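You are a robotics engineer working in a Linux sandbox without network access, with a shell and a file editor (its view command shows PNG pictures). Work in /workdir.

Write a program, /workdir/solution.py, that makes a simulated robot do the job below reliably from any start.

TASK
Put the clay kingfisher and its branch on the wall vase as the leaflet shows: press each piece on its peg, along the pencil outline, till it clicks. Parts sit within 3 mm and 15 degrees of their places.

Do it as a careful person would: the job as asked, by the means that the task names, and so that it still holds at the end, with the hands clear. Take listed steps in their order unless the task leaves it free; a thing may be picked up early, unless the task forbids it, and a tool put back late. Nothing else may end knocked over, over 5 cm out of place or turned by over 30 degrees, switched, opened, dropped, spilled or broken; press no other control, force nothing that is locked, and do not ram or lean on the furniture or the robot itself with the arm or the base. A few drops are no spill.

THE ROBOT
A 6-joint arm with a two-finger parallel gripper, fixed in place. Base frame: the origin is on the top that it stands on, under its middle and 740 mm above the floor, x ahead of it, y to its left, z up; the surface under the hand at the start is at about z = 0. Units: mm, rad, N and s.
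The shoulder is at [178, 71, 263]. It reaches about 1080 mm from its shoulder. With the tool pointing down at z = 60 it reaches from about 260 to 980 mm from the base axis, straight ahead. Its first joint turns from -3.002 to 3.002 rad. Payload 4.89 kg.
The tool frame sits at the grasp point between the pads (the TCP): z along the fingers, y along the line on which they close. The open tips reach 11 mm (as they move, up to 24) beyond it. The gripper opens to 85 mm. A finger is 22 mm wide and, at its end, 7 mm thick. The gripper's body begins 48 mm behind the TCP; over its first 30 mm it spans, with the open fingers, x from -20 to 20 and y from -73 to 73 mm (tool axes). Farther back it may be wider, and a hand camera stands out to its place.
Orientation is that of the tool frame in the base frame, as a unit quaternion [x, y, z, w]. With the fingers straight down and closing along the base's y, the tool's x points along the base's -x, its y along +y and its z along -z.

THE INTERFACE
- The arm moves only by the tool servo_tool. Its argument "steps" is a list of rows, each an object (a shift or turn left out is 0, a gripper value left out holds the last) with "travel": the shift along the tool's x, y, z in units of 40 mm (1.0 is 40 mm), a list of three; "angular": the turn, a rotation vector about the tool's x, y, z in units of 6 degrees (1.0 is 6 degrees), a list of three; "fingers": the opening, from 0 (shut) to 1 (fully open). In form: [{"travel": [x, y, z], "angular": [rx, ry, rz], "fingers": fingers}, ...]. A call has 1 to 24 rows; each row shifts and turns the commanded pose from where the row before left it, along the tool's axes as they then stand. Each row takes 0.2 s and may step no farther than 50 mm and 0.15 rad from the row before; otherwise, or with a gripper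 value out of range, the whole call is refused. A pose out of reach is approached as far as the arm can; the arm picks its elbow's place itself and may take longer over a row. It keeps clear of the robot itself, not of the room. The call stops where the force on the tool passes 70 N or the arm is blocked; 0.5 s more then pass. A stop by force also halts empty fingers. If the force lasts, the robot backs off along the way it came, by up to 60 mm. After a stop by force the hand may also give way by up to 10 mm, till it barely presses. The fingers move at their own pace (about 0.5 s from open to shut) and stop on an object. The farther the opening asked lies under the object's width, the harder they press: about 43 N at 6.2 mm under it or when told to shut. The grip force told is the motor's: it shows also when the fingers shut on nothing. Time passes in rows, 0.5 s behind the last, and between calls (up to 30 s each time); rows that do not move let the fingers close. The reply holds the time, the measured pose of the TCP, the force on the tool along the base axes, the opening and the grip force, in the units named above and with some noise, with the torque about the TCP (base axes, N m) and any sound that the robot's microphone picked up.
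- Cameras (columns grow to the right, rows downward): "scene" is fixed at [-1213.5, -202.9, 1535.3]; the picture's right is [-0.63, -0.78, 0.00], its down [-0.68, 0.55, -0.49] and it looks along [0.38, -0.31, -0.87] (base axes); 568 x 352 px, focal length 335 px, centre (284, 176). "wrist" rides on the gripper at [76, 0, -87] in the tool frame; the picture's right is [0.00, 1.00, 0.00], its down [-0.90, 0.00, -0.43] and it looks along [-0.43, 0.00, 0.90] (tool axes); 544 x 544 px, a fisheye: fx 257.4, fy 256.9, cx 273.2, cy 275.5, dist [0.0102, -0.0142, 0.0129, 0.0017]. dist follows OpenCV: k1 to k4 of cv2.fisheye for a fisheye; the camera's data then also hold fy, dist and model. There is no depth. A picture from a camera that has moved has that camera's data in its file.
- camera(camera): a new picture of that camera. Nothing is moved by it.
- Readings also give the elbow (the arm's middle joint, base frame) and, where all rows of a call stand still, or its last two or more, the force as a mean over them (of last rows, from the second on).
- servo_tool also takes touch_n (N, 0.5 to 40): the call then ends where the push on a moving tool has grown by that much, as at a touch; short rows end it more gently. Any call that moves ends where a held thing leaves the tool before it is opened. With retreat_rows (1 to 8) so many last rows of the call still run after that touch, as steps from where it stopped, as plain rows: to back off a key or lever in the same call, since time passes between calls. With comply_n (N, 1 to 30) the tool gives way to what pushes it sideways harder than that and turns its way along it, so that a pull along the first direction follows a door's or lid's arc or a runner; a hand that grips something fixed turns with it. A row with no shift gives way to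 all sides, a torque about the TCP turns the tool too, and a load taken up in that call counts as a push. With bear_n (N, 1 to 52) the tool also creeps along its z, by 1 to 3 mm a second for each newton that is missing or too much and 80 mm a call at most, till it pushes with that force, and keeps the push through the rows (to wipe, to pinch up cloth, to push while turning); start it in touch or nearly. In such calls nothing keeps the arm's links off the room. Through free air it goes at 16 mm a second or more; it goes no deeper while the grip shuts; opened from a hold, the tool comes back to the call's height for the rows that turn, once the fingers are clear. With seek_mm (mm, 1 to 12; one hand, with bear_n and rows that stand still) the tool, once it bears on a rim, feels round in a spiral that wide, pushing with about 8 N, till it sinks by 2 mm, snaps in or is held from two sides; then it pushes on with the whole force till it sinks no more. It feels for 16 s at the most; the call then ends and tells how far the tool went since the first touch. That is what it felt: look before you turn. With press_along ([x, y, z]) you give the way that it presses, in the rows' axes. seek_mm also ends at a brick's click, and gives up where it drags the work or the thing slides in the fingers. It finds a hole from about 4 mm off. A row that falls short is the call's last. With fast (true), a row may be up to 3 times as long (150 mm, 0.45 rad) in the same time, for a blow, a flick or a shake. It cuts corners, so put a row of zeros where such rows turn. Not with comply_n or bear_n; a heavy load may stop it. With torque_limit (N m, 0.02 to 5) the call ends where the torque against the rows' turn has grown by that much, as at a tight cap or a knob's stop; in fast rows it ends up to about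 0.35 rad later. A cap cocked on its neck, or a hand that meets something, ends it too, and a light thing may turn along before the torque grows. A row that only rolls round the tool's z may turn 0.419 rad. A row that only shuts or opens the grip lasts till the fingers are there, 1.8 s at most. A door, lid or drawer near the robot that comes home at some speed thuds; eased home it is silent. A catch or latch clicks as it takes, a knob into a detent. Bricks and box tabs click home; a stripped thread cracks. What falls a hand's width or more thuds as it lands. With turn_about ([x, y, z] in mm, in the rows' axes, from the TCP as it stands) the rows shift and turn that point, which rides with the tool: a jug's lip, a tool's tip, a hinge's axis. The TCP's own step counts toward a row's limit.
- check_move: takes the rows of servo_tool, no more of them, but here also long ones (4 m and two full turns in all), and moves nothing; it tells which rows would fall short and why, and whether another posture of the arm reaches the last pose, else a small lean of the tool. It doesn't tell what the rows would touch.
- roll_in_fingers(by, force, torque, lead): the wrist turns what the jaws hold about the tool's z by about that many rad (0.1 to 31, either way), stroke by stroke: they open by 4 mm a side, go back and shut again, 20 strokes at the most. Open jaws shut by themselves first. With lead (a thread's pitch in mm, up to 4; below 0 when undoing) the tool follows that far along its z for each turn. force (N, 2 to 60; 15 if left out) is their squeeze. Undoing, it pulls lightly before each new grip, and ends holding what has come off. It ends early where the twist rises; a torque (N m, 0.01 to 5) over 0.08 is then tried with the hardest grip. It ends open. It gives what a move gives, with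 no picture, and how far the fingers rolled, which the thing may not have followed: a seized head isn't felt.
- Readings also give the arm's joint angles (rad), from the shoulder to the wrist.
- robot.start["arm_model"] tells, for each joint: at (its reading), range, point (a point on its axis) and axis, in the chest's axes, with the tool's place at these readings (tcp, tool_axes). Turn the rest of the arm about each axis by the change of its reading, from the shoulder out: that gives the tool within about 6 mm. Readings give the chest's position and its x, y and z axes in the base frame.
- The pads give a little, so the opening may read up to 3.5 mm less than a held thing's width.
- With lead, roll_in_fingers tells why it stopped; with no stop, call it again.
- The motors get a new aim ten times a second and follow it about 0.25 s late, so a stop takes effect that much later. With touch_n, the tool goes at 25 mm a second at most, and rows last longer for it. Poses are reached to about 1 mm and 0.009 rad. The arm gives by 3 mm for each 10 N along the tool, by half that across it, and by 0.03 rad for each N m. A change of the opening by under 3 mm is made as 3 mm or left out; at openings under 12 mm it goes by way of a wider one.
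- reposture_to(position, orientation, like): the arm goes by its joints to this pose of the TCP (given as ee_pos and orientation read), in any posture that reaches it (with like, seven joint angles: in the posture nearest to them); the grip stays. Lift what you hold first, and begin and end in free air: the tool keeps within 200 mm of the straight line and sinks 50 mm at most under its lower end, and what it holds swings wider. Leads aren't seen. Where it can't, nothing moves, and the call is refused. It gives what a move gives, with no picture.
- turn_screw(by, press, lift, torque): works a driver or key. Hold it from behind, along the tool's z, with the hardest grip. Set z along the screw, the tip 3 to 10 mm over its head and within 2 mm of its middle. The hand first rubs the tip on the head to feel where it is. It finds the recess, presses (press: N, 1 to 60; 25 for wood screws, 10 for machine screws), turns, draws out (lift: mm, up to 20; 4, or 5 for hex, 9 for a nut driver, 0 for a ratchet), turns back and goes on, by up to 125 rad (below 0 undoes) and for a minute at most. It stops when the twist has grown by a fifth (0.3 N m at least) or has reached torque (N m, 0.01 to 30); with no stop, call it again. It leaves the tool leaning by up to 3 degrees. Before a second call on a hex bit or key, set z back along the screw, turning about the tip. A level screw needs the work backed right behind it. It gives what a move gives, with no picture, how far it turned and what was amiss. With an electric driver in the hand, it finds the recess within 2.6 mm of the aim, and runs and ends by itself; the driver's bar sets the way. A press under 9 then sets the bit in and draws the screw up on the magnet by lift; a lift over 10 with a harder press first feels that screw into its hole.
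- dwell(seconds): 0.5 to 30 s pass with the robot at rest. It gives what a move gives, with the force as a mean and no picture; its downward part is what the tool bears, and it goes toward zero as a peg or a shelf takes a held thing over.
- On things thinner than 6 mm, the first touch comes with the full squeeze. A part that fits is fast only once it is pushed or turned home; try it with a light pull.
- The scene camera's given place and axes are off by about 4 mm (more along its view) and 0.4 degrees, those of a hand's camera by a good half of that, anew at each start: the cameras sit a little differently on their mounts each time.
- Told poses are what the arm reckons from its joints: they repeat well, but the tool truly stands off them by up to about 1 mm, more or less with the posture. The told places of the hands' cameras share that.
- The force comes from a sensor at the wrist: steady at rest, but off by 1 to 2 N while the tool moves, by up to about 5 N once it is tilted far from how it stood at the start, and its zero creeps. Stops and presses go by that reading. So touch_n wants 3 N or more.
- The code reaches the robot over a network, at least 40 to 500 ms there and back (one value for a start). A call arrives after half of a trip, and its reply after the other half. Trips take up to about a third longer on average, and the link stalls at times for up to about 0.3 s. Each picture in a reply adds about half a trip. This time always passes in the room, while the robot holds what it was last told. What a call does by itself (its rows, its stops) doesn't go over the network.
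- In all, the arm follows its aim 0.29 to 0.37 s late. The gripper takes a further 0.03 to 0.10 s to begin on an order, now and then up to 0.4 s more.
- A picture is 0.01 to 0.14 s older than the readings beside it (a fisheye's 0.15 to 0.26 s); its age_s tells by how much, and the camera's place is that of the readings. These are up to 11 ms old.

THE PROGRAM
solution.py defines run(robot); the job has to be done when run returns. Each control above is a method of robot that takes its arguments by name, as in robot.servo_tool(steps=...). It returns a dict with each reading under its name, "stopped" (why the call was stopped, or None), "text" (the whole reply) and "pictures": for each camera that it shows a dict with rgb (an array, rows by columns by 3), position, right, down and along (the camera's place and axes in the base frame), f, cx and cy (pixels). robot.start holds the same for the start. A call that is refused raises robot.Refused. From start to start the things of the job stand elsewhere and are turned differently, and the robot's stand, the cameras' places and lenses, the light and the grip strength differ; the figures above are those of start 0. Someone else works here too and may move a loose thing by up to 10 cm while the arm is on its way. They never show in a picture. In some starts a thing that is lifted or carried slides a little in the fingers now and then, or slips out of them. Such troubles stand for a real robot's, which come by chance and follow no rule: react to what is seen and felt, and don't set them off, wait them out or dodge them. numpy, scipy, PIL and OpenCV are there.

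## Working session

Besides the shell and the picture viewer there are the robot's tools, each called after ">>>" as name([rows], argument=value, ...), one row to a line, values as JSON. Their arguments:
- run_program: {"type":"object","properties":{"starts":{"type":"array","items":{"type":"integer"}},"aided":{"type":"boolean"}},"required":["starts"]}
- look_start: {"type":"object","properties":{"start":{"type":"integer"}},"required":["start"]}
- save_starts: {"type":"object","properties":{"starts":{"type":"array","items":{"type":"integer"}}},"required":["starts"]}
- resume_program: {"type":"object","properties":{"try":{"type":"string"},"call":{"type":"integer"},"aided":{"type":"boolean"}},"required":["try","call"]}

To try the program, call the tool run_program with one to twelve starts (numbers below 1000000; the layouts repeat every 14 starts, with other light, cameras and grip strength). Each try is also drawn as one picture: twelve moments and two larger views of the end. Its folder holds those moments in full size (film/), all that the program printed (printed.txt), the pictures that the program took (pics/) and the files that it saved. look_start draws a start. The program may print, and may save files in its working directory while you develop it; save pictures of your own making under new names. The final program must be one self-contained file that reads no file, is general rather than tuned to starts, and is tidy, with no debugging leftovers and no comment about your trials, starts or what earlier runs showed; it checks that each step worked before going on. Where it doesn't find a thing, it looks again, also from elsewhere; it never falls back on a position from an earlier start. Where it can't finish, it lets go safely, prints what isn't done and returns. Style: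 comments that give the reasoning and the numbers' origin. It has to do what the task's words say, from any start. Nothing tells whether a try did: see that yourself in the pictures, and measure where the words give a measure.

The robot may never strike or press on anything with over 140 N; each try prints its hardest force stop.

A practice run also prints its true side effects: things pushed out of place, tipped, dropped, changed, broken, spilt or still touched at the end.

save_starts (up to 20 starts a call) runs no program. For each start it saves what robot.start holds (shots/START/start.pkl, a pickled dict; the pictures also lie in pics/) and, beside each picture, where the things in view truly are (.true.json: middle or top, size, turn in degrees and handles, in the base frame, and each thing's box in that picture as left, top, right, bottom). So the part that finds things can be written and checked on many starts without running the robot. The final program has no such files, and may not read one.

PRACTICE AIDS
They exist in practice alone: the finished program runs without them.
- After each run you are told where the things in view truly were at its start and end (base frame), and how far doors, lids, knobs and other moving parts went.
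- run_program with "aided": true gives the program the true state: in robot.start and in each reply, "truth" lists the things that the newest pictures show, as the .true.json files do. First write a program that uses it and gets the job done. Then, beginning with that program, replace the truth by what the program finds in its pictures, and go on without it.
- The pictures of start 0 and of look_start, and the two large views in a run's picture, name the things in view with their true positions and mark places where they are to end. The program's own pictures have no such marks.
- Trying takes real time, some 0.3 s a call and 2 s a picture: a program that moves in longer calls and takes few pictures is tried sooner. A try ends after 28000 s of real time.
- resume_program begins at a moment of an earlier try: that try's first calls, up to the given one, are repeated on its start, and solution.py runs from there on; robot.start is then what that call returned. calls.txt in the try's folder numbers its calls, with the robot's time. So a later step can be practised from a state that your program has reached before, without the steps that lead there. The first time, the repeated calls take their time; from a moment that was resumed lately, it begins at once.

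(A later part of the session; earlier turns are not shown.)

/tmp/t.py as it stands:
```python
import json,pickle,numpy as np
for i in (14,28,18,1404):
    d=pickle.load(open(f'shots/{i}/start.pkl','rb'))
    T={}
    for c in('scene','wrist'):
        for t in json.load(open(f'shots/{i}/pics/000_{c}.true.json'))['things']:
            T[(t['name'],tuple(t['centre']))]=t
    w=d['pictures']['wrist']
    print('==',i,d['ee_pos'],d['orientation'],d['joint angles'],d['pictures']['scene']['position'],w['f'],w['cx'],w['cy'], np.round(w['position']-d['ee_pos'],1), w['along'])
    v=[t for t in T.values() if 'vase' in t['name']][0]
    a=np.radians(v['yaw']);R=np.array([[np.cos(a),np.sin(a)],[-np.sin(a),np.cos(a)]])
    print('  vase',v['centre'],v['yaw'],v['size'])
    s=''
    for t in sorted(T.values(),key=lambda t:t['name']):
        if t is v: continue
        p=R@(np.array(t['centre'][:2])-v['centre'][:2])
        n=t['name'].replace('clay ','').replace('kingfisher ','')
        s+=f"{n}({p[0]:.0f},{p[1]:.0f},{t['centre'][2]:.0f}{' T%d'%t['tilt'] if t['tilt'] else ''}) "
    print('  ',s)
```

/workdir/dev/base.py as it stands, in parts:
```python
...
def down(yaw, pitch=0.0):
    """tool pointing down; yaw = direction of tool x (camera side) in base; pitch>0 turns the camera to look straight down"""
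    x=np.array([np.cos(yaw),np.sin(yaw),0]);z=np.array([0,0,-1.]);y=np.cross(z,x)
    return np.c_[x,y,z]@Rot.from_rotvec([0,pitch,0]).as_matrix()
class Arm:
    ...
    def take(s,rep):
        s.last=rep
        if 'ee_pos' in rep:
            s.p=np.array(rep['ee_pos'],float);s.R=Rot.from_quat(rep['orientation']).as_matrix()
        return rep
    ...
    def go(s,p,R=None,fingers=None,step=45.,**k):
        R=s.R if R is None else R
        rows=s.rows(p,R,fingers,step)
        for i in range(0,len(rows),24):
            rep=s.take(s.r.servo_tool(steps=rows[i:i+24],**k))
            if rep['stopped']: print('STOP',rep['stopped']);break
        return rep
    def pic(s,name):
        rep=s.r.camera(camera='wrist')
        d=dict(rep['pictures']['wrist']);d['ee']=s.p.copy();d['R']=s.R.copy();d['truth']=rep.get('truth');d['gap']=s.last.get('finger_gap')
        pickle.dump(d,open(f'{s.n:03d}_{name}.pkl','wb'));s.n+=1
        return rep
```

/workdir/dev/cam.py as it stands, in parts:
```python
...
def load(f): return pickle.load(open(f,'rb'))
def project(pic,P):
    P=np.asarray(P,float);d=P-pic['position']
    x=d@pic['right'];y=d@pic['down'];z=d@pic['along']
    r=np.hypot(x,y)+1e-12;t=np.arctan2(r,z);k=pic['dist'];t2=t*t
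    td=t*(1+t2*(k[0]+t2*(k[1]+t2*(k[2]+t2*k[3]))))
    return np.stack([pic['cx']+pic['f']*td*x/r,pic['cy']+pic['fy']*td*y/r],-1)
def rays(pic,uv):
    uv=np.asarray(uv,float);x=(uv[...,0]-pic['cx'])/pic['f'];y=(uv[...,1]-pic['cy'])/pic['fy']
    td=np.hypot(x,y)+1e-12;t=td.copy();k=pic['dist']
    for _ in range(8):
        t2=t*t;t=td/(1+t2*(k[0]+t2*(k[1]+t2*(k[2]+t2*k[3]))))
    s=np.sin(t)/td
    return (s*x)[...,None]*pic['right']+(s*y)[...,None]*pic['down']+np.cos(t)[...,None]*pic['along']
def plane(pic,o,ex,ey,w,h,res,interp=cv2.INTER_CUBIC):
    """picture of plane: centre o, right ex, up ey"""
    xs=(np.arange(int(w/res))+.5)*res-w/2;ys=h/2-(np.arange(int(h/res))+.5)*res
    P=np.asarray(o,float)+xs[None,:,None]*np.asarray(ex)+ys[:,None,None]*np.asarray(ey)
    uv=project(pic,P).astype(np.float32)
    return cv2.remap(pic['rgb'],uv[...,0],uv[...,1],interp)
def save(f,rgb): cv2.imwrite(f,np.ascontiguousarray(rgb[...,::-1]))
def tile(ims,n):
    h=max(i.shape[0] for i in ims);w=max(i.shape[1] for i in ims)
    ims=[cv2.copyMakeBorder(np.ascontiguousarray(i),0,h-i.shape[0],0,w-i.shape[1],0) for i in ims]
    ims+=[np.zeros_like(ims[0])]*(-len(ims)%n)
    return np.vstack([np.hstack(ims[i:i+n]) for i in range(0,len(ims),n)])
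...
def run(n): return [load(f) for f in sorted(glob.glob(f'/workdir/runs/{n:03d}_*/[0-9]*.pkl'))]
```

```bash
cd /workdir; sed -i 's/range(14)/(14,28,18,1404)/' /tmp/t.py; python3 /tmp/t.py
```

```text
== 14 [461.8, -354.4, 284.8] [0.0, 1.0, 0.0, 0.001] [-0.976, 0.14, 0.0, 1.841, 1.983, 1.569, -0.976] [-1831.7  -268.9   785.4] 257.4 273.2 275.5 [-75.9   0.5  86.8] [ 0.4319  0.0013 -0.9019]
  vase [601.0, -425.0, 26.0] -45.0 [216.0, 289.0, 51.0]
   bird ware board(-285,1,6) fish(-123,-198,6) beak(-299,-13,18) body(-210,13,20) eye(-278,37,18) head(-303,149,20) tail(-139,-124,12 T46) wing(-397,-37,18) green leaf(48,-245,6) leaflet(-1,265,133) long branch(321,-284,6) pink flower(253,147,18) pink flower(179,135,18) short twig(185,-259,6) yellow leaf(144,42,14 T37) 
== 28 [387.8, -392.1, 309.6] [0.0, 1.0, 0.0, 0.0] [-1.14, 0.061, 0.0, 1.864, 1.923, 1.571, -1.14] [-1972.8  -501.2   456.7] 257.4 273.2 275.5 [-75.7   0.4  86.6] [ 0.4288  0.0011 -0.9033]
  vase [601.0, -425.0, 26.0] -45.0 [216.0, 289.0, 51.0]
   bird ware board(-285,1,6) fish(-123,-198,6) beak(-299,-13,18) body(-210,13,20) eye(-278,37,18) head(-303,149,20) tail(-139,-124,12 T46) wing(-397,-37,18) green leaf(48,-245,6) long branch(321,-284,6) pink flower(253,147,18) pink flower(169,-32,18) pink flower(179,135,18) short twig(185,-259,6) yellow leaf(144,42,14 T37) 
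== 18 [442.7, -261.8, 310.0] [0.001, 1.0, 0.0, 0.0] [-0.894, -0.058, 0.0, 1.979, 1.922, 1.573, -0.89] [ 220.7 -499.8  549. ] 257.4 273.2 275.5 [-75.7  -0.3  86.8] [ 0.4301 -0.001  -0.9028]
  vase [483.0, -310.0, 26.0] -48.0 [216.0, 289.0, 51.0]
   fish(-155,95,18) beak(-284,-26,18) body(-172,-190,15 T14) eye(-148,-109,18) head(-339,118,20) tail(-312,-123,18) wing(-381,-62,18) green leaf(146,-115,6 T180) leaflet(0,268,133) long branch(285,49,18) pink flower(372,55,18) pink flower(346,14,18) pink flower(275,-311,6) short twig(399,-149,13 T21) yellow leaf(290,120,18) 
== 1404 [639.5, -41.4, 295.9] [0.0, 1.0, 0.0, 0.0] [-0.304, 0.234, 0.0, 1.698, 1.932, 1.571, -0.304] [-2035.6  -175.2  1403.8] 257.4 273.2 275.5 [-75.7   0.8  86.7] [ 4.306e-01 -9.000e-04 -9.025e-01]
  vase [483.0, -310.0, 26.0] -48.0 [216.0, 289.0, 51.0]
   fish(-155,95,18) beak(-284,-26,18) body(-172,-190,15 T14) eye(-148,-109,18) head(-339,118,20) green leaf(146,-115,6 T180) leaflet(0,268,133) long branch(285,49,18) pink flower(372,55,18) pink flower(346,14,18) short twig(399,-149,13 T21) yellow leaf(290,120,18) 
```

```bash
cd /workdir/dev; head -3 ../runs/004*/printed.txt | cut -c1-150
python3 -c "
from cam import *
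P=run(4)
a=np.radians(-48);ex=np.array([np.cos(a),np.sin(a),0]);ey=np.array([-np.sin(a),np.cos(a),0])
save('/tmp/a.png',tile([plane(P[i],np.array([483,-310,47])-ey*25,ex,ey,170,200,.3) for i in (1,3,5)]+[cv2.resize(P[i]['rgb'][215:335,213:333],None,fx=4.5,fy=4.5,interpolation=cv2.INTER_CUBIC) for i in(10,11,12)],3)[:1210])
"
```

```text
STOP stopped in row 17: the force on the tool changed by as much as was asked; the commanded pose now lies on the row's line, as far along as the tool
85 85.2 11.2 [-0.2, -0.1, 0.3] [0.3, 0.2, 0.4]
STOP stopped in row 13: the force on the tool changed by as much as was asked; the commanded pose now lies on the row's line, as far along as the tool
```

View /tmp/a.png

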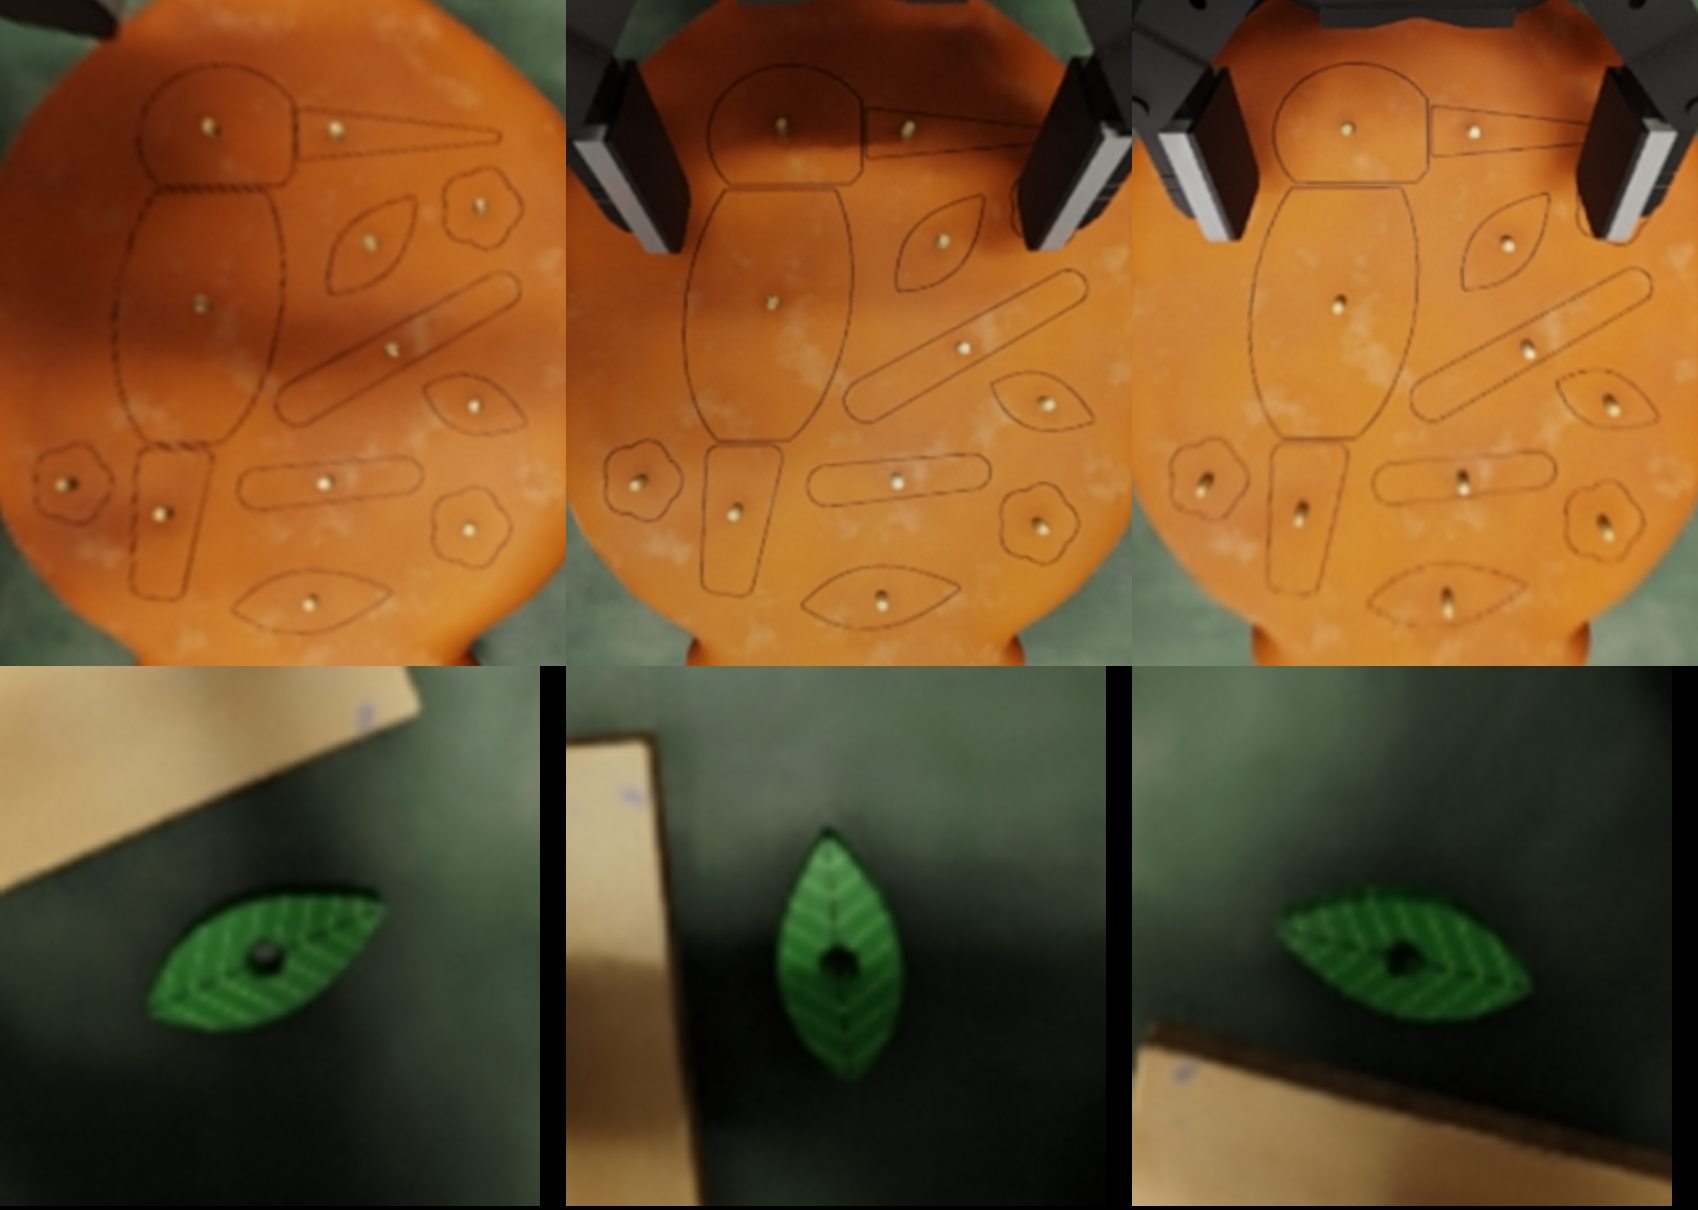

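View /workdir/runs/004_start4/film.png

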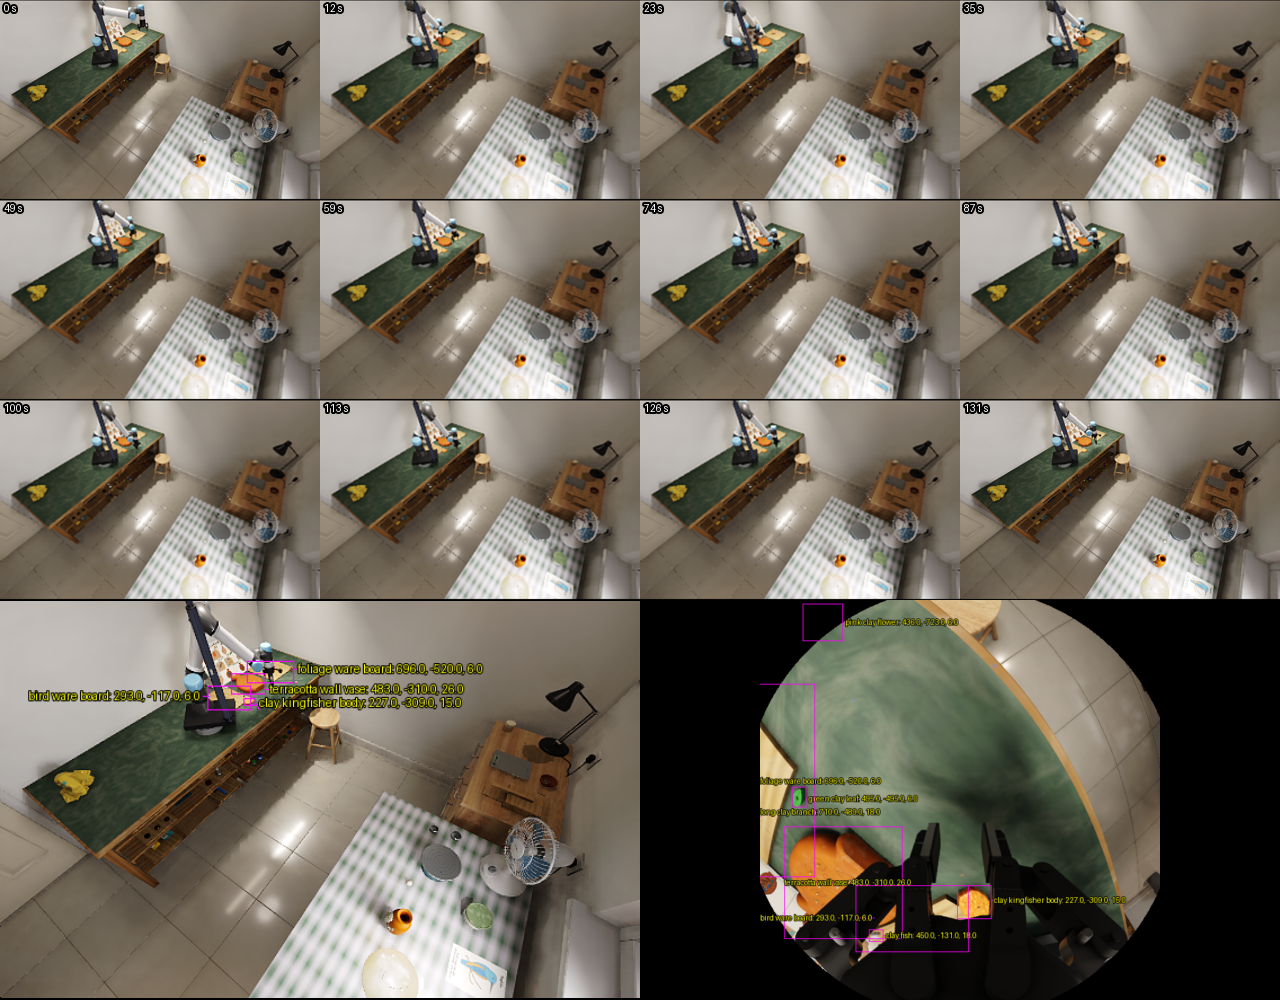

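```bash
cd /workdir/dev; cat > shapes.py <<'E'
import numpy as np
from scipy.spatial import ConvexHull
def circ(n): a=np.arange(n)*2*np.pi/n; return np.c_[np.cos(a),np.sin(a)]
def rot2(a): return np.array([[np.cos(a),-np.sin(a)],[np.sin(a),np.cos(a)]])
def oval(x,y,a,b,turn,lo,hi,right):
    p=(circ(360)*[a,b])@rot2(np.radians(turn)).T+[x,y]
    for n,d in (((0,-1),-lo),((0,1),hi),((1,0),right)):
        s=p@np.array(n)-d;out=[]
        for i in range(len(p)):
            j=(i+1)%len(p)
            if s[i]<=0: out.append(p[i])
            if s[i]*s[j]<0: out.append(p[i]+(p[j]-p[i])*s[i]/(s[i]-s[j]))
        p=np.array(out)
    return p
def discs(*v):
    p=np.vstack([circ(72)*v[i+2]+v[i:i+2] for i in range(0,len(v),3)]);return p[ConvexHull(p).vertices]
def lens(x0,y0,x1,y1,w,skew,full):
    t=np.linspace(0,1,60);d=np.array([x1-x0,y1-y0]);n=np.array([-d[1],d[0]])/np.hypot(*d)
    h=w*np.abs(np.sin(np.pi*t**skew))**full;c=[x0,y0]+t[:,None]*d
    return np.vstack([(c-h[:,None]*n)[:-1],(c+h[:,None]*n)[:0:-1]])
def flower(x,y,r0,r1,ph):
    a=np.arange(180)*np.pi/90;return circ(180)*(r0+r1*np.abs(np.cos(2.5*(a-np.radians(ph)))))[:,None]+[x,y]
def resample(p,step):
    q=np.vstack([p,p[:1]]);s=np.r_[0,np.cumsum(np.linalg.norm(np.diff(q,axis=0),axis=1))]
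    f=lambda t:np.c_[np.interp(t%s[-1],s,q[:,0]),np.interp(t%s[-1],s,q[:,1])]
    t=np.linspace(0,s[-1],int(s[-1]/step),endpoint=False);d=f(t+.3)-f(t-.3);d/=np.linalg.norm(d,axis=1)[:,None]
    return f(t),np.c_[d[:,1],-d[:,0]]
def sdist(poly,q):
    a=poly;d=np.roll(poly,-1,0)-a;v=q[:,None]-a
    t=np.clip((v*d).sum(-1)/((d*d).sum(-1)+1e-12),0,1);e=v-t[...,None]*d;D=(e*e).sum(-1);k=D.argmin(1);i=np.arange(len(q))
    return np.sqrt(D[i,k])*np.sign(e[i,k,0]*d[k,1]-e[i,k,1]*d[k,0])
E
cat > fitmap.py <<'E'
from cam import *
from shapes import *
from scipy.spatial.transform import Rotation as Rot
from scipy.optimize import least_squares
from scipy import ndimage as ni
X=lambda u,v:[(u-566-283)*.3,-25-(v-333)*.3]
S={'body':(oval,X(769,305)+[25,46,-6,X(0,440)[1],X(0,190)[1],99]),
'head':(oval,X(790,136)+[24.5,21,0,X(0,185)[1],99,X(863,0)[0]]),
'tail':(discs,X(716,455)+[3]+X(773,455)+[3]+X(745,586)+[3]+X(711,583)+[3]),
'beak':(discs,X(868,109)+[.3]+X(868,157)+[.3]+X(1062,134)+[1.8]),
'twig':(discs,X(827,485)+[6]+X(973,471)+[5.3]),
'branch':(discs,X(866,400)+[6.6]+X(1069,288)+[5.4]),
'green':(lens,X(897,290)+X(984,196)+[8.5,.85,.9]),
'yellow':(lens,X(991,383)+X(1094,422)+[8.3,.85,.9]),
'fish':(lens,X(802,605)+X(960,589)+[9.4,1,.9]),
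'f1':(flower,X(642,479)+[10.5,1.8,0]),'f2':(flower,X(1038,523)+[10.5,1.8,0]),'f3':(flower,X(1049,206)+[10.5,1.8,0])}
P=run(4)[:9]
a=np.radians(-48);Rv=rot2(a);c=np.array([483,-310.])
def fix(p,h):
    C=np.c_[p['right'],p['down'],p['along']];q=dict(p);q['position']=p['position']+C@h[:3]
    C=C@Rot.from_rotvec(h[3:6]/100).as_matrix();q['right'],q['down'],q['along']=C.T
    if len(h)>6:q['f']=p['f']*(1+h[6]/100);q['fy']=p['fy']*(1+h[6]/100);q['cx']=p['cx']+h[7];q['cy']=p['cy']+h[8]
    return q
def W(q,z): return np.concatenate([q@Rv.T+c,np.full(q.shape[:-1]+(1,),z)],-1)
def back(p,uv,z):
    d=rays(p,uv);return ((p['position']+d*((z-p['position'][2])/d[:,2])[:,None])[:,:2]-c)@Rv
def meas(p,q,n,z,rng):
    s=np.arange(-rng-1,rng+1.01,.1);t=np.c_[-n[:,1],n[:,0]]
    G=q[:,None,None]+s[None,:,None,None]*n[:,None,None]+np.array([-.6,0,.6])[None,None,:,None]*t[:,None,None]
    uv=project(p,W(G,z)).astype(np.float32).reshape(len(q),-1,2)
    I=cv2.remap(p['rgb'].astype(np.float32),uv[...,0],uv[...,1],cv2.INTER_CUBIC).reshape(len(q),len(s),3,3).mean(2)
    L=ni.gaussian_filter1d(np.log(I[...,0].clip(0)+I[...,1].clip(0)+10)-5,3.5,axis=1,order=2,truncate=5)[:,10:-10]*100
    k=L.argmax(1);ok=(L.max(1)>.06)&(k>0)&(k<L.shape[1]-1)&((I[...,0]>1.7*I[...,2]+5).all(1))
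    return ok,project(p,W(q+s[10:-10][k][:,None]*n,z))
h=np.zeros(9);z=47.;dv=np.zeros((9,6))
cams=lambda h,dv:[fix(fix(p,h),d) for p,d in zip(P,dv)]
for it,rng in enumerate((3,3,2.5,2,1.5,1,1,.7,.7,.6,.6,.6)):
    C=cams(h,dv);M={}
    for k,(f,v) in S.items():
        q,n=resample(f(*v),1.2);M[k]=[(q[ok],n[ok],uv[ok]) for ok,uv in (meas(p,q,n,z,rng) for p in C)]
    V=[[np.vstack([M[k][i][j] for k in M]) for j in range(3)] for i in range(9)]
    def res(x):
        dv=x[14:].reshape(9,6);C=cams(x[:9],dv);A=rot2(x[12]/100)*(1+x[13]/100)
        return np.concatenate([((back(p,uv,x[9])-q@A.T-x[10:12])*n).sum(1) for p,(q,n,uv) in zip(C,V)]+[np.tile((dv*[1,1,1,5,5,5]).ravel()*.15,20)])
    r=least_squares(res,np.r_[h,z,0,0,0,0,dv.ravel()],loss='soft_l1',f_scale=.15);h=r.x[:9];z=r.x[9];dv=r.x[14:].reshape(9,6)
    C=cams(h,dv);o={}
    for k,(f,v) in S.items():
        pts=np.vstack([back(p,m[2],z) for p,m in zip(C,M[k])]);v=np.array(v,float)
        rr=least_squares(lambda x:np.r_[sdist(f(*x),pts),(x-v)*.01],v,loss='cauchy',f_scale=.1*rng+.05,max_nfev=10);S[k]=(f,rr.x);o[k]=np.median(abs(rr.fun))
    print(it,h.round(2),round(z,2),np.median(abs(r.fun)).round(3))
print(dv.round(2))
for k in S: print(k,S[k][1].round(2).tolist(),o[k].round(3))
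ims=np.array([plane(p,W(np.array([0,-25.]),z),np.r_[Rv[:,0],0],np.r_[Rv[:,1],0],170,200,.2) for p in C]).astype(np.float32)
hp=np.median([np.log(i+10)-cv2.GaussianBlur(np.log(i+10),(0,0),15) for i in ims],0);im=np.clip(150+hp*500,0,255).astype(np.uint8)
for k,(f,v) in S.items():
    for q in resample(f(*v),2.5)[0]: cv2.circle(im,(int(((q[0]+85)/.2-.5)*16),int(((75-q[1])/.2-.5)*16)),16,(255,0,0),-1,16,4)
save('/tmp/a.png',im);pickle.dump((S,C,z),open('map.pkl','wb'))
E
time python3 fitmap.py
```

```text
0 [ 1.20164000e+03  1.61940000e+03 -5.94644000e+03  1.20100000e+01
 -3.14700000e+01  1.12810000e+02  7.20705936e+06  9.98201000e+03
 -9.11788000e+03] 48.63 0.002
1 [ 1.20164000e+03  1.61940000e+03 -5.94644000e+03  1.20100000e+01
 -3.14700000e+01  1.12810000e+02  7.20705936e+06  9.98201000e+03
 -9.11788000e+03] 48.63 0.0
2 [ 1.20164000e+03  1.61940000e+03 -5.94644000e+03  1.20100000e+01
 -3.14700000e+01  1.12810000e+02  7.20705936e+06  9.98201000e+03
 -9.11788000e+03] 48.63 0.0
3 [ 1.20164000e+03  1.61940000e+03 -5.94644000e+03  1.20100000e+01
 -3.14700000e+01  1.12810000e+02  7.20705936e+06  9.98201000e+03
 -9.11788000e+03] 48.63 0.0
4 [ 1.20164000e+03  1.61940000e+03 -5.94644000e+03  1.20100000e+01
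 -3.14700000e+01  1.12810000e+02  7.20705936e+06  9.98201000e+03
 -9.11788000e+03] 48.63 0.0
5 [ 1.20164000e+03  1.61940000e+03 -5.94644000e+03  1.20100000e+01
 -3.14700000e+01  1.12810000e+02  7.20705936e+06  9.98201000e+03
 -9.11788000e+03] 48.63 0.0
6 [ 1.20164000e+03  1.61940000e+03 -5.94644000e+03  1.20100000e+01
 -3.14700000e+01  1.12810000e+02  7.20705936e+06  9.98201000e+03
 -9.11788000e+03] 48.63 0.0
7 [ 1.20164000e+03  1.61940000e+03 -5.94644000e+03  1.20100000e+01
 -3.14700000e+01  1.12810000e+02  7.20705936e+06  9.98201000e+03
 -9.11788000e+03] 48.63 0.0
8 [ 1.20164000e+03  1.61940000e+03 -5.94644000e+03  1.20100000e+01
 -3.14700000e+01  1.12810000e+02  7.20705936e+06  9.98201000e+03
 -9.11788000e+03] 48.63 0.0
9 [ 1.20164000e+03  1.61940000e+03 -5.94644000e+03  1.20100000e+01
 -3.14700000e+01  1.12810000e+02  7.20705936e+06  9.98201000e+03
 -9.11788000e+03] 48.63 0.0
10 [ 1.20164000e+03  1.61940000e+03 -5.94644000e+03  1.20100000e+01
 -3.14700000e+01  1.12810000e+02  7.20705936e+06  9.98201000e+03
 -9.11788000e+03] 48.63 0.0
11 [ 1.20164000e+03  1.61940000e+03 -5.94644000e+03  1.20100000e+01
 -3.14700000e+01  1.12810000e+02  7.20705936e+06  9.98201000e+03
 -9.11788000e+03] 48.63 0.0
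[[-0. -0. -0.  0.  0.  0.]
 [ 0.  0. -0. -0.  0. -0.]
 [-0.  0.  0. -0.  0.  0.]
 [-0. -0.  0.  0. -0.  0.]
 [ 0. -0. -0.  0. -0. -0.]
 [ 0. -0.  0. -0. -0.  0.]
 [-0.  0.  0. -0.  0.  0.]
 [ 0.  0.  0. -0.  0.  0.]
 [ 0.  0.  0. -0.  0. -0.]]
body [-24.15, -16.33, 24.94, 45.9, -6.67, -57.1, 17.9, 99.0] 0.0
head [-11.3, 12.41, 26.52, 41.65, -0.24, -93.34, 99.0, 4.2] 0.0
tail [-39.9, -61.6, 3.0, -13.82, -45.63, 24.65, -31.2, -100.9, 3.0, -41.4, -100.0, 3.0] 0.0
beak [5.7, 42.2, 0.3, 3.49, 1.79, 27.05, 63.9, 34.7, 1.8] 0.0
twig [-6.76, -50.55, 26.28, 36.82, -61.7, 10.02] 0.0
branch [2.29, -38.99, 13.33, 65.83, -11.15, 5.79] 0.0
green [-20.14, -44.54, 41.07, 15.62, 5.72, 11.96, 2.52] 0.0
yellow [-63.1, -16.27, 70.21, -60.89, -13.4, 1.3, 0.94] 0.0
fish [-14.32, -104.75, 33.07, -99.99, 13.08, 0.54, 0.76] 0.0
f1 [-20.26, -62.93, 34.85, 35.32, 21.02] 0.0
f2 [23.18, -49.31, 55.4, 57.9, -23.99] 0.0
f3 [20.62, -72.25, 39.82, 42.93, 12.22] 0.0/workdir/dev/shapes.py:19: RuntimeWarning: divide by zero encountered in power
  h=w*np.abs(np.sin(np.pi*t**skew))**full;c=[x0,y0]+t[:,None]*d
/workdir/dev/shapes.py:19: RuntimeWarning: invalid value encountered in sin
  h=w*np.abs(np.sin(np.pi*t**skew))**full;c=[x0,y0]+t[:,None]*d

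real	8m4.902s
user	14m9.632s
sys	0m3.511s
```

View /tmp/a.png

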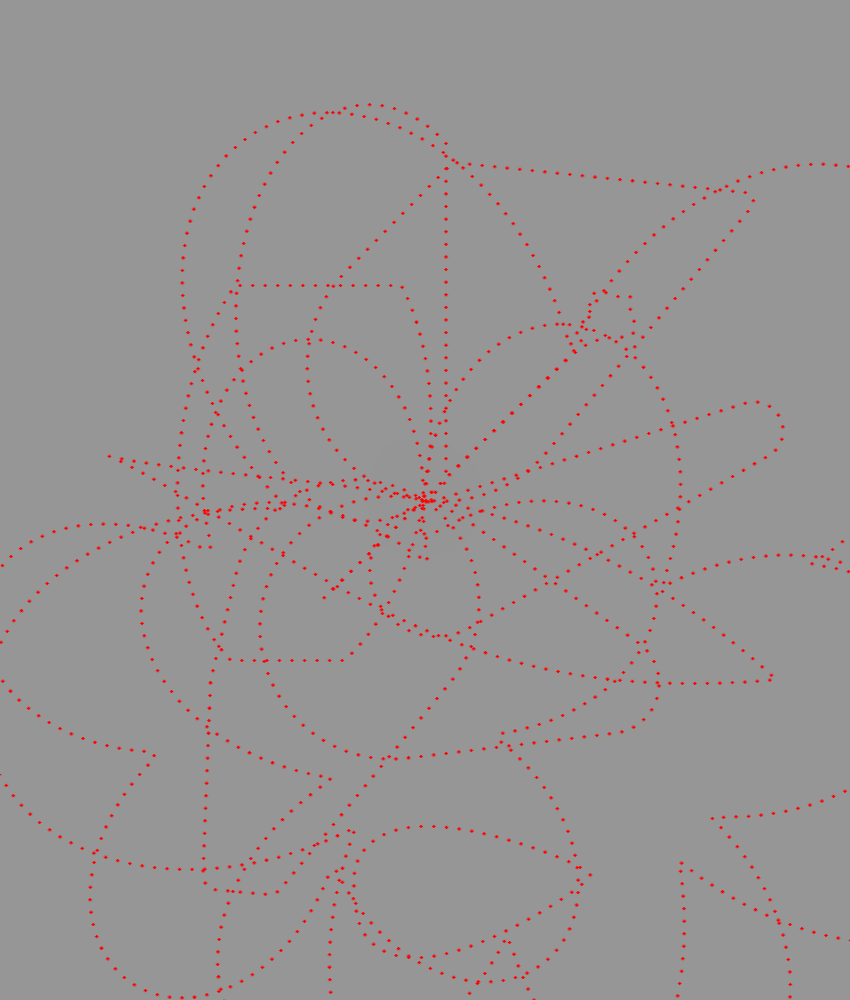

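```bash
cd /workdir/dev; python3 - <<'E'
s=open('fitmap.py').read()
s=s.replace("((back(p,uv,x[9])-q@A.T-x[10:12])*n).sum(1)","(((back(p,uv,x[9])-x[10:12])@np.linalg.inv(A).T-q)*n).sum(1)")
s=s.replace("*.15,20)])","*.15,20),x[:9]*.01])").replace("loss='soft_l1',f_scale=.15)","loss='soft_l1',f_scale=.15,max_nfev=12)")
s=s.replace("(3,3,2.5,2,1.5,1,1,.7,.7,.6,.6,.6)","(3,2.5,1.5,1,.7,.6,.6)").replace("circ(360)","circ(120)")
open('fitmap.py','w').write(s)
E
export OMP_NUM_THREADS=1; time timeout 500 python3 fitmap.py
```

```text
0 [ 0.53 -1.14 -0.9   0.96 -0.84  0.72 -1.17 -1.71 -2.85] 45.8 0.193
1 [ 0.29 -1.4  -1.33  0.26 -0.51  0.24 -0.06 -1.34 -1.49] 45.85 0.08
2 [ 0.4  -1.36 -1.51  0.01 -0.29  0.2   0.06 -0.7  -0.82] 45.87 0.074
3 [ 0.41 -1.32 -1.58 -0.08 -0.26  0.18  0.09 -0.63 -0.56] 45.92 0.079
4 [ 0.42 -1.32 -1.57 -0.12 -0.21  0.15  0.1  -0.49 -0.45] 45.92 0.079
5 [ 0.43 -1.3  -1.58 -0.17 -0.21  0.16  0.12 -0.47 -0.31] 45.92 0.076
6 [ 0.43 -1.31 -1.58 -0.17 -0.18  0.15  0.12 -0.4  -0.32] 45.91 0.078
[[ 0.3  -0.03  0.07 -0.05 -0.03  0.01]
 [-0.08 -0.07 -0.07 -0.07 -0.05 -0.06]
 [-0.03  0.13 -0.04 -0.04 -0.03 -0.04]
 [ 0.04  0.05  0.02  0.05  0.04  0.06]
 [-0.06 -0.01  0.09  0.01  0.06 -0.01]
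 [-0.04  0.01 -0.01  0.02  0.03  0.05]
 [-0.16  0.03 -0.02  0.02  0.06 -0.02]
 [ 0.17 -0.03 -0.02  0.04 -0.07  0.01]
 [-0.13 -0.08 -0.02  0.02 -0.    0.01]]
body [-25.25, -16.74, 24.94, 46.76, -8.76, -58.64, 18.02, 99.0] 0.09
head [-18.62, 34.26, 24.92, 21.75, 0.98, 19.53, 99.0, 4.0] 0.092
tail [-37.83, -65.17, 6.49, -26.72, -64.31, 5.59, -34.05, -101.62, 4.29, -41.18, -100.46, 4.53] 0.083
beak [4.05, 43.1, -0.02, 4.23, 27.58, -0.23, 64.41, 34.23, 1.72] 0.095
twig [-7.13, -72.42, 6.25, 36.9, -68.19, 5.41] 0.089
branch [4.76, -46.48, 6.66, 66.35, -12.25, 5.51] 0.017
green [14.47, -12.74, 40.51, 16.06, 8.99, 0.88, 0.86] 0.089
yellow [43.09, -41.79, 74.15, -52.72, 8.44, 0.88, 0.86] 0.021
fish [-14.92, -108.86, 33.52, -103.46, 9.41, 0.87, 0.89] 0.08
f1 [-63.85, -70.74, 10.57, 1.8, 0.29] 0.094
f2 [56.77, -84.03, 10.58, 1.77, 0.38] 0.092
f3 [60.28, 12.61, 10.59, 1.77, 0.34] 0.095/workdir/dev/shapes.py:19: RuntimeWarning: divide by zero encountered in power
  h=w*np.abs(np.sin(np.pi*t**skew))**full;c=[x0,y0]+t[:,None]*d
numpy/_core/_methods.py:51: RuntimeWarning: invalid value encountered in reduce
  return umr_sum(a, axis, dtype, out, keepdims, initial, where)
/workdir/dev/shapes.py:30: RuntimeWarning: invalid value encountered in divide
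  t=np.clip((v*d).sum(-1)/((d*d).sum(-1)+1e-12),0,1);e=v-t[...,None]*d;D=(e*e).sum(-1);k=D.argmin(1);i=np.arange(len(q))
/workdir/dev/shapes.py:19: RuntimeWarning: invalid value encountered in sin
  h=w*np.abs(np.sin(np.pi*t**skew))**full;c=[x0,y0]+t[:,None]*d

real	0m30.598s
user	0m30.068s
sys	0m0.490s
```

View /tmp/a.png

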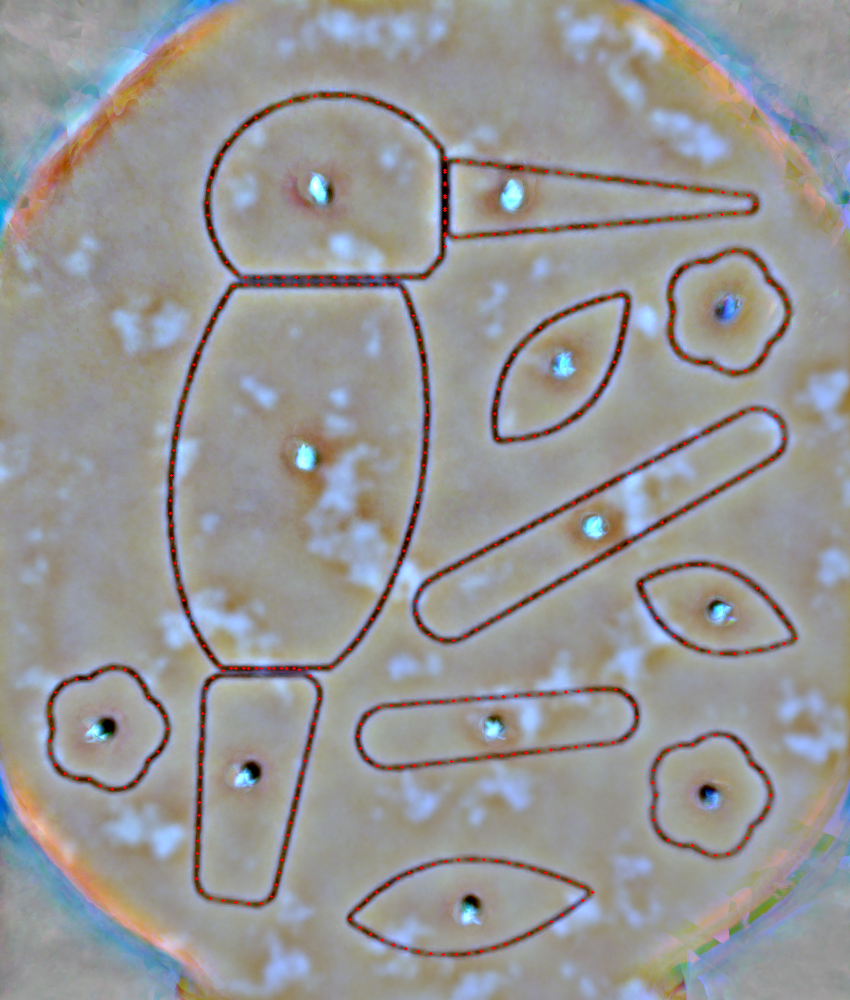

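```bash
cd /workdir/dev; cat > pegs.py <<'E'
from cam import *
from shapes import *
S,C,z=load('map.pkl')
a=np.radians(-48);Rv=rot2(a);c=np.array([483,-310.])
G={'body':(307,457),'head':(320,190),'tail':(250,773),'beak':(512,196),'twig':(494,727),'branch':(594,526),'green':(563,365),'yellow':(717,611),'fish':(470,908),'f1':(105,728),'f2':(708,795),'f3':(727,310)}
ims=[]
for k,(u,v) in G.items():
    q=np.array([u*.2-85,75-v*.2]);row=[]
    for zz in (46,49,50,51):
        I=np.array([plane(p,np.r_[Rv@q+c,zz],np.r_[Rv[:,0],0],np.r_[Rv[:,1],0],12,12,.1) for p in C]).astype(np.float32)
        I=I[(I[...,0]>1.5*I[...,2]).mean((1,2))>.9]
        I=I/np.median(I[...,0],(1,2))[:,None,None,None]*150
        m=I.mean(0);row.append(m.clip(0,255).astype(np.uint8))
        b=m[...,2]+m[...,1];b=b-np.median(b);w=(b-b.max()*.4).clip(0);yy,xx=np.mgrid[:120,:120]
        if zz>=50:print(k,zz,(q+[((w*xx).sum()/w.sum()-59.5)*.1,-((w*yy).sum()/w.sum()-59.5)*.1]).round(2),round(b.max()),round(2*np.sqrt((b>b.max()/2).sum()/np.pi)*.1,2),end=' | ')
    p=S[k][0](*S[k][1]);M=cv2.moments(p.astype(np.float32));print('centroid',round(M['m10']/M['m00'],2),round(M['m01']/M['m00'],2),'box',((p.min(0)+p.max(0))/2).round(2))
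    ims.append(np.vstack(row))
top=np.hstack(ims)
P=run(2);a=np.radians(-43);Rv=rot2(a)
b=[plane(P[i],[625,-166,zz],np.r_[Rv[:,0],0],np.r_[Rv[:,1],0],240,320,.5) for i,zz in((0,10),(0,23),(1,23))]
for im in b:
    for x in range(0,480,40): im[::4,x]=0
    for y in range(0,640,40): im[y,::4]=0
save('/tmp/a.png',np.vstack([top,np.hstack(b)]))
E
python3 pegs.py
```

```text
body 50 [-23.46 -17.03] 147 3.48 | body 51 [-23.22 -17.17] 142 3.42 | centroid -25.5 -19.02 box [-25.25 -20.31]
head 50 [-20.63  36.04] 140 3.03 | head 51 [-20.45  35.73] 139 3.02 | centroid -19.05 36.35 box [-19.77  37.77]
tail 50 [-35.1  -79.73] 167 2.72 | tail 51 [-34.83 -79.59] 170 2.68 | centroid -34.83 -80.54 box [-33.42 -82.29]
beak 50 [17.49 34.97] 158 3.21 | beak 51 [18.89 35.8 ] 151 4.1 | centroid 28.06 34.83 box [35.06 35.23]
twig 50 [ 13.86 -70.55] 159 3.1 | twig 51 [ 13.8  -70.36] 159 3.0 | centroid 13.81 -70.41 box [ 14.47 -70.73]
branch 50 [ 33.72 -30.55] 161 3.15 | branch 51 [ 33.5  -30.51] 158 2.99 | centroid 33.94 -30.27 box [ 34.98 -29.94]
green 50 [27.53  1.3 ] 149 3.24 | green 51 [27.34  1.06] 149 3.17 | centroid 26.96 1.07 box [27.24  1.52]
yellow 50 [ 58.65 -47.47] 130 2.84 | yellow 51 [ 58.41 -47.45] 133 2.75 | centroid 58.0 -47.03 box [ 58.62 -46.82]
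fish 50 [   9.15 -106.54] 141 2.86 | fish 51 [   9.13 -106.15] 142 2.8 | centroid 8.23 -106.28 box [   9.3  -106.42]
f1 50 [-64.19 -71.01] 152 2.82 | f1 51 [-63.76 -70.8 ] 154 2.69 | centroid -63.85 -70.74 box [-63.31 -70.73]
f2 50 [ 57.37 -84.03] 109 2.82 | f2 51 [ 57.18 -83.76] 110 2.85 | centroid 56.77 -84.03 box [ 57.3  -84.02]
f3 50 [60.44 12.4 ] 108 3.6 | f3 51 [60.07 12.02] 113 3.48 | centroid 60.28 12.61 box [60.82 12.62]
```

View /tmp/a.png

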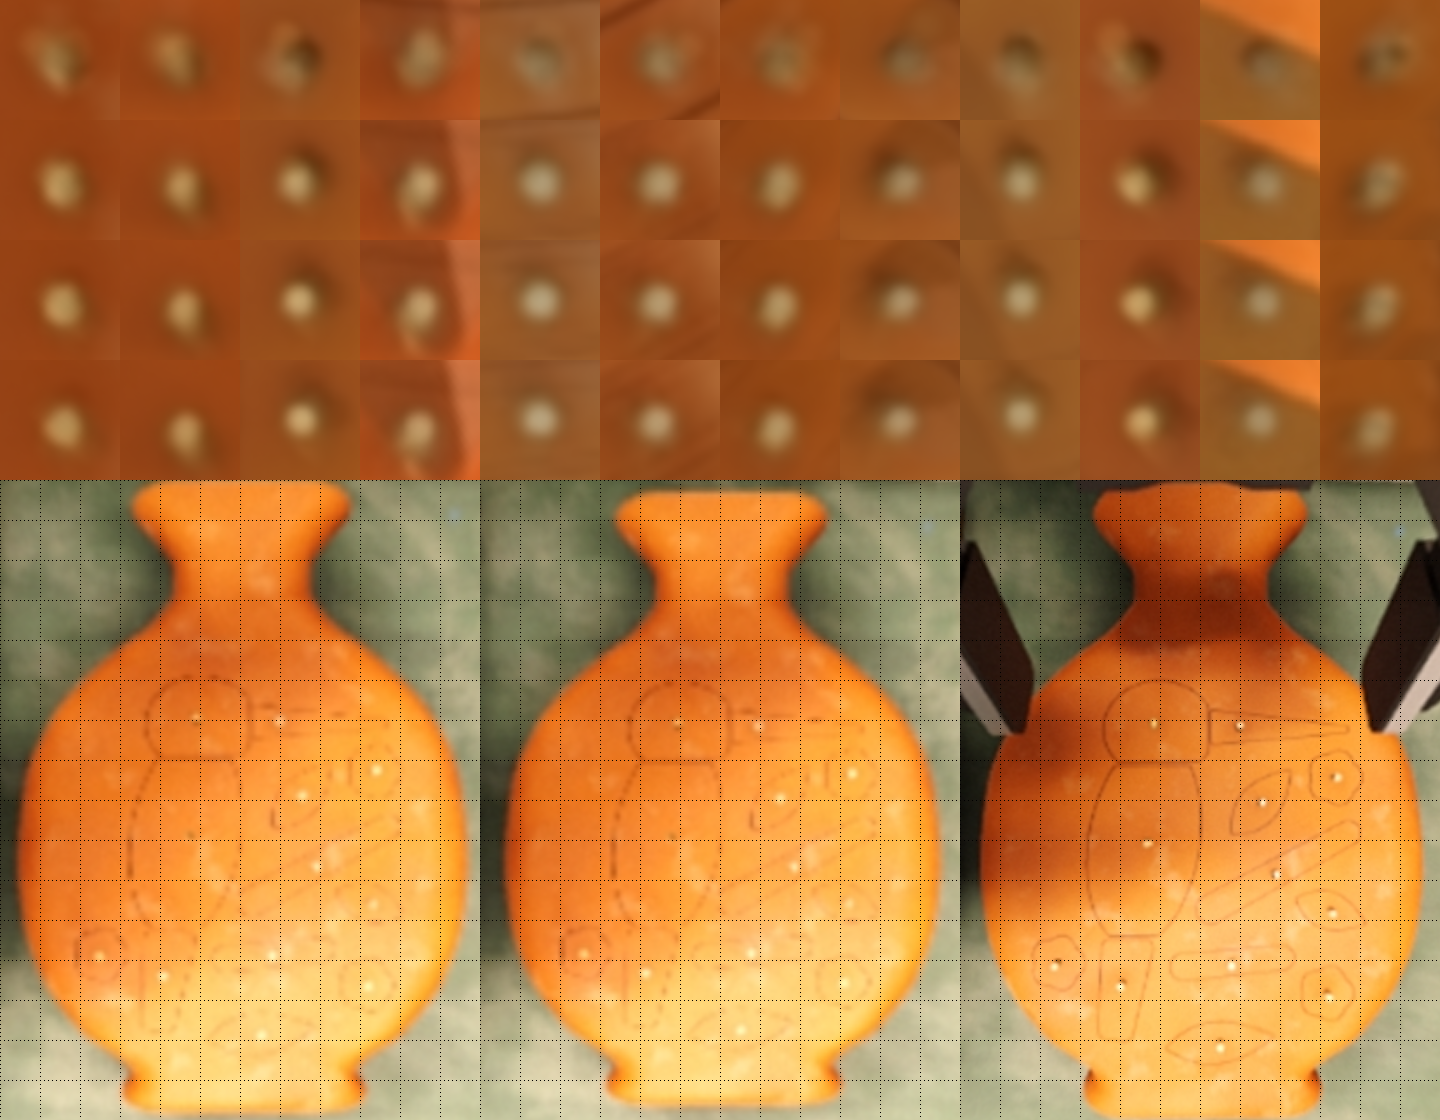

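```bash
cd /workdir
cat > dev/e4.py <<'E'
# name: peg, box centre, grasp point, closing angle, width, z
PC={'body':((-23.4,-17.1),(-25.25,-20.3),(-25.2,-17),-8.8,50,46),
'head':((-20.6,36.1),(-19.9,37.7),(-19.8,34.5),0,47.5,46),
'tail':((-34.8,-79.7),(-33.4,-82.8),(-34.8,-79.7),-6,20,46),
'beak':((17.4,35.3),(35.3,35.2),(20,35.2),89,14,46),
'twig':((13.8,-70.4),(14.5,-70.7),(13.8,-70.4),95.5,12,46),
'branch':((33.6,-30.5),(35,-29.9),(33.6,-30.5),119,12.5,46),
'yellow':((58.6,-47.3),(58.6,-46.8),(62.4,-48.6),70.6,17,46),
'green':((27.5,1.6),(27.2,1.5),(27.5,1.6),138,18,46),
'fish':((9.3,-106.2),(9.3,-106.4),(9.3,-106.2),96.4,19,46)}
tip=lambda g:np.interp(g,[0,12,20,30,40,55,70,85],[24,24.3,24.2,23.5,22.4,20,16.3,11.2])
def r2(a): return np.array([[np.cos(a),-np.sin(a)],[np.sin(a),np.cos(a)]])
def run(robot):
    A=Arm(robot)
    th=robot.start['truth']
    v=[t for t in th if 'vase' in t['name']][0]
    a=np.radians(v['yaw']);c=np.array(v['centre'][:2])
    def say(tag,z0=0):
        r=A.last;ex=[l for l in r['text'].split('\n') if l.split(':')[0] not in('time_s','ee_pos','orientation','wrist_force','torque','finger_gap','finger_force','joint angles','elbow','chest position','chest axes') and 'joints allow' not in l and 'changed by as much' not in l]
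        print('  ',tag,r['time_s'],np.round(A.p-z0,1),r['wrist_force'],r['finger_gap'],r['finger_force'],ex)
    def fly(p,yaw,g=None):
        A.go([A.p[0],A.p[1],115])
        y0=np.arctan2(A.R[1,0],A.R[0,0]);q=lambda p:np.arctan2(p[1],p[0])-.27
        y0=(y0-q(A.p))%(2*np.pi)+q(A.p);y1=(yaw-q(p))%(2*np.pi)+q(p)
        A.go([(A.p[0]+p[0])/2,(A.p[1]+p[1])/2,115],down((y0+y1)/2),g);A.go([p[0],p[1],115],down(y1),g)
    for (n,(peg,box,gp,ang,w,z)),off,seek in zip(PC.items(),(0,0,1,0,2,2,3,1.5,3),(0,0,0,0,0,4,4,0,0)):
        t=[t for t in th if t['name'].endswith(n) or t['name'].startswith(n)][0]
        b=np.radians(t['yaw']);p=np.array(t['centre'][:2])+r2(b)@(np.array(gp)-box);q=c+r2(a)@gp+[off,0]
        def sc(s):
            return max(np.cos(b+np.radians(ang+s)-np.arctan2(p[1],p[0])+.27),np.cos(a+np.radians(ang+s)-np.arctan2(q[1],q[0])+.27))
        s=min((90,-90),key=sc)
        print(n,'off',off,'seek',seek)
        fly(p,b+np.radians(ang+s),w+14);R=down(b+np.radians(ang+s))
        h=tip(w)+2.5
        A.go([*p,t['foot_top_z'][0]+h+20],R);A.go([*p,t['foot_top_z'][0]+h],R,step=5,touch_n=6);say('down',np.r_[p,t['foot_top_z'][0]+h])
        A.take(robot.servo_tool(steps=[{'fingers':0},{}]));say('grip',np.r_[p,t['foot_top_z'][0]+h])
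        fly(q,a+np.radians(ang+s));R=down(a+np.radians(ang+s));Z=np.r_[q,z+h]
        A.go(Z+[0,0,12],R);tt=A.pic(n+'_hover')['truth'];say('hover',Z)
        def rep(tt):
            t=[t for t in tt if t['name'].endswith(n) or t['name'].startswith(n)]
            for t in t:print('   true',np.round(t['centre'][:2]-c-r2(a)@box,1),t['foot_top_z'],t['yaw']-v['yaw'],t['tilt'])
        rep(tt)
        A.go(Z-[0,0,1],R,step=1,touch_n=4);say('touch',Z)
        if seek: A.take(robot.servo_tool(steps=[{}]*5,bear_n=25,seek_mm=seek));say('seek',Z)
        else:
            for f in (10,20,35):
                A.take(robot.servo_tool(steps=[{}]*8,bear_n=f));say(f'bear{f}',Z)
                if 'click' in A.last['text']:break
        A.take(robot.servo_tool(steps=[{}]*5,bear_n=2));say('ease',Z)
        A.take(robot.servo_tool(steps=[{'fingers':(w+5)/85},{}]));say('open',Z)
        A.go(A.p+[0,0,30],step=10);rep(A.pic(n+'_after')['truth'])
E
cat dev/base.py dev/e4.py > solution.py
```

```text
(no output)
```

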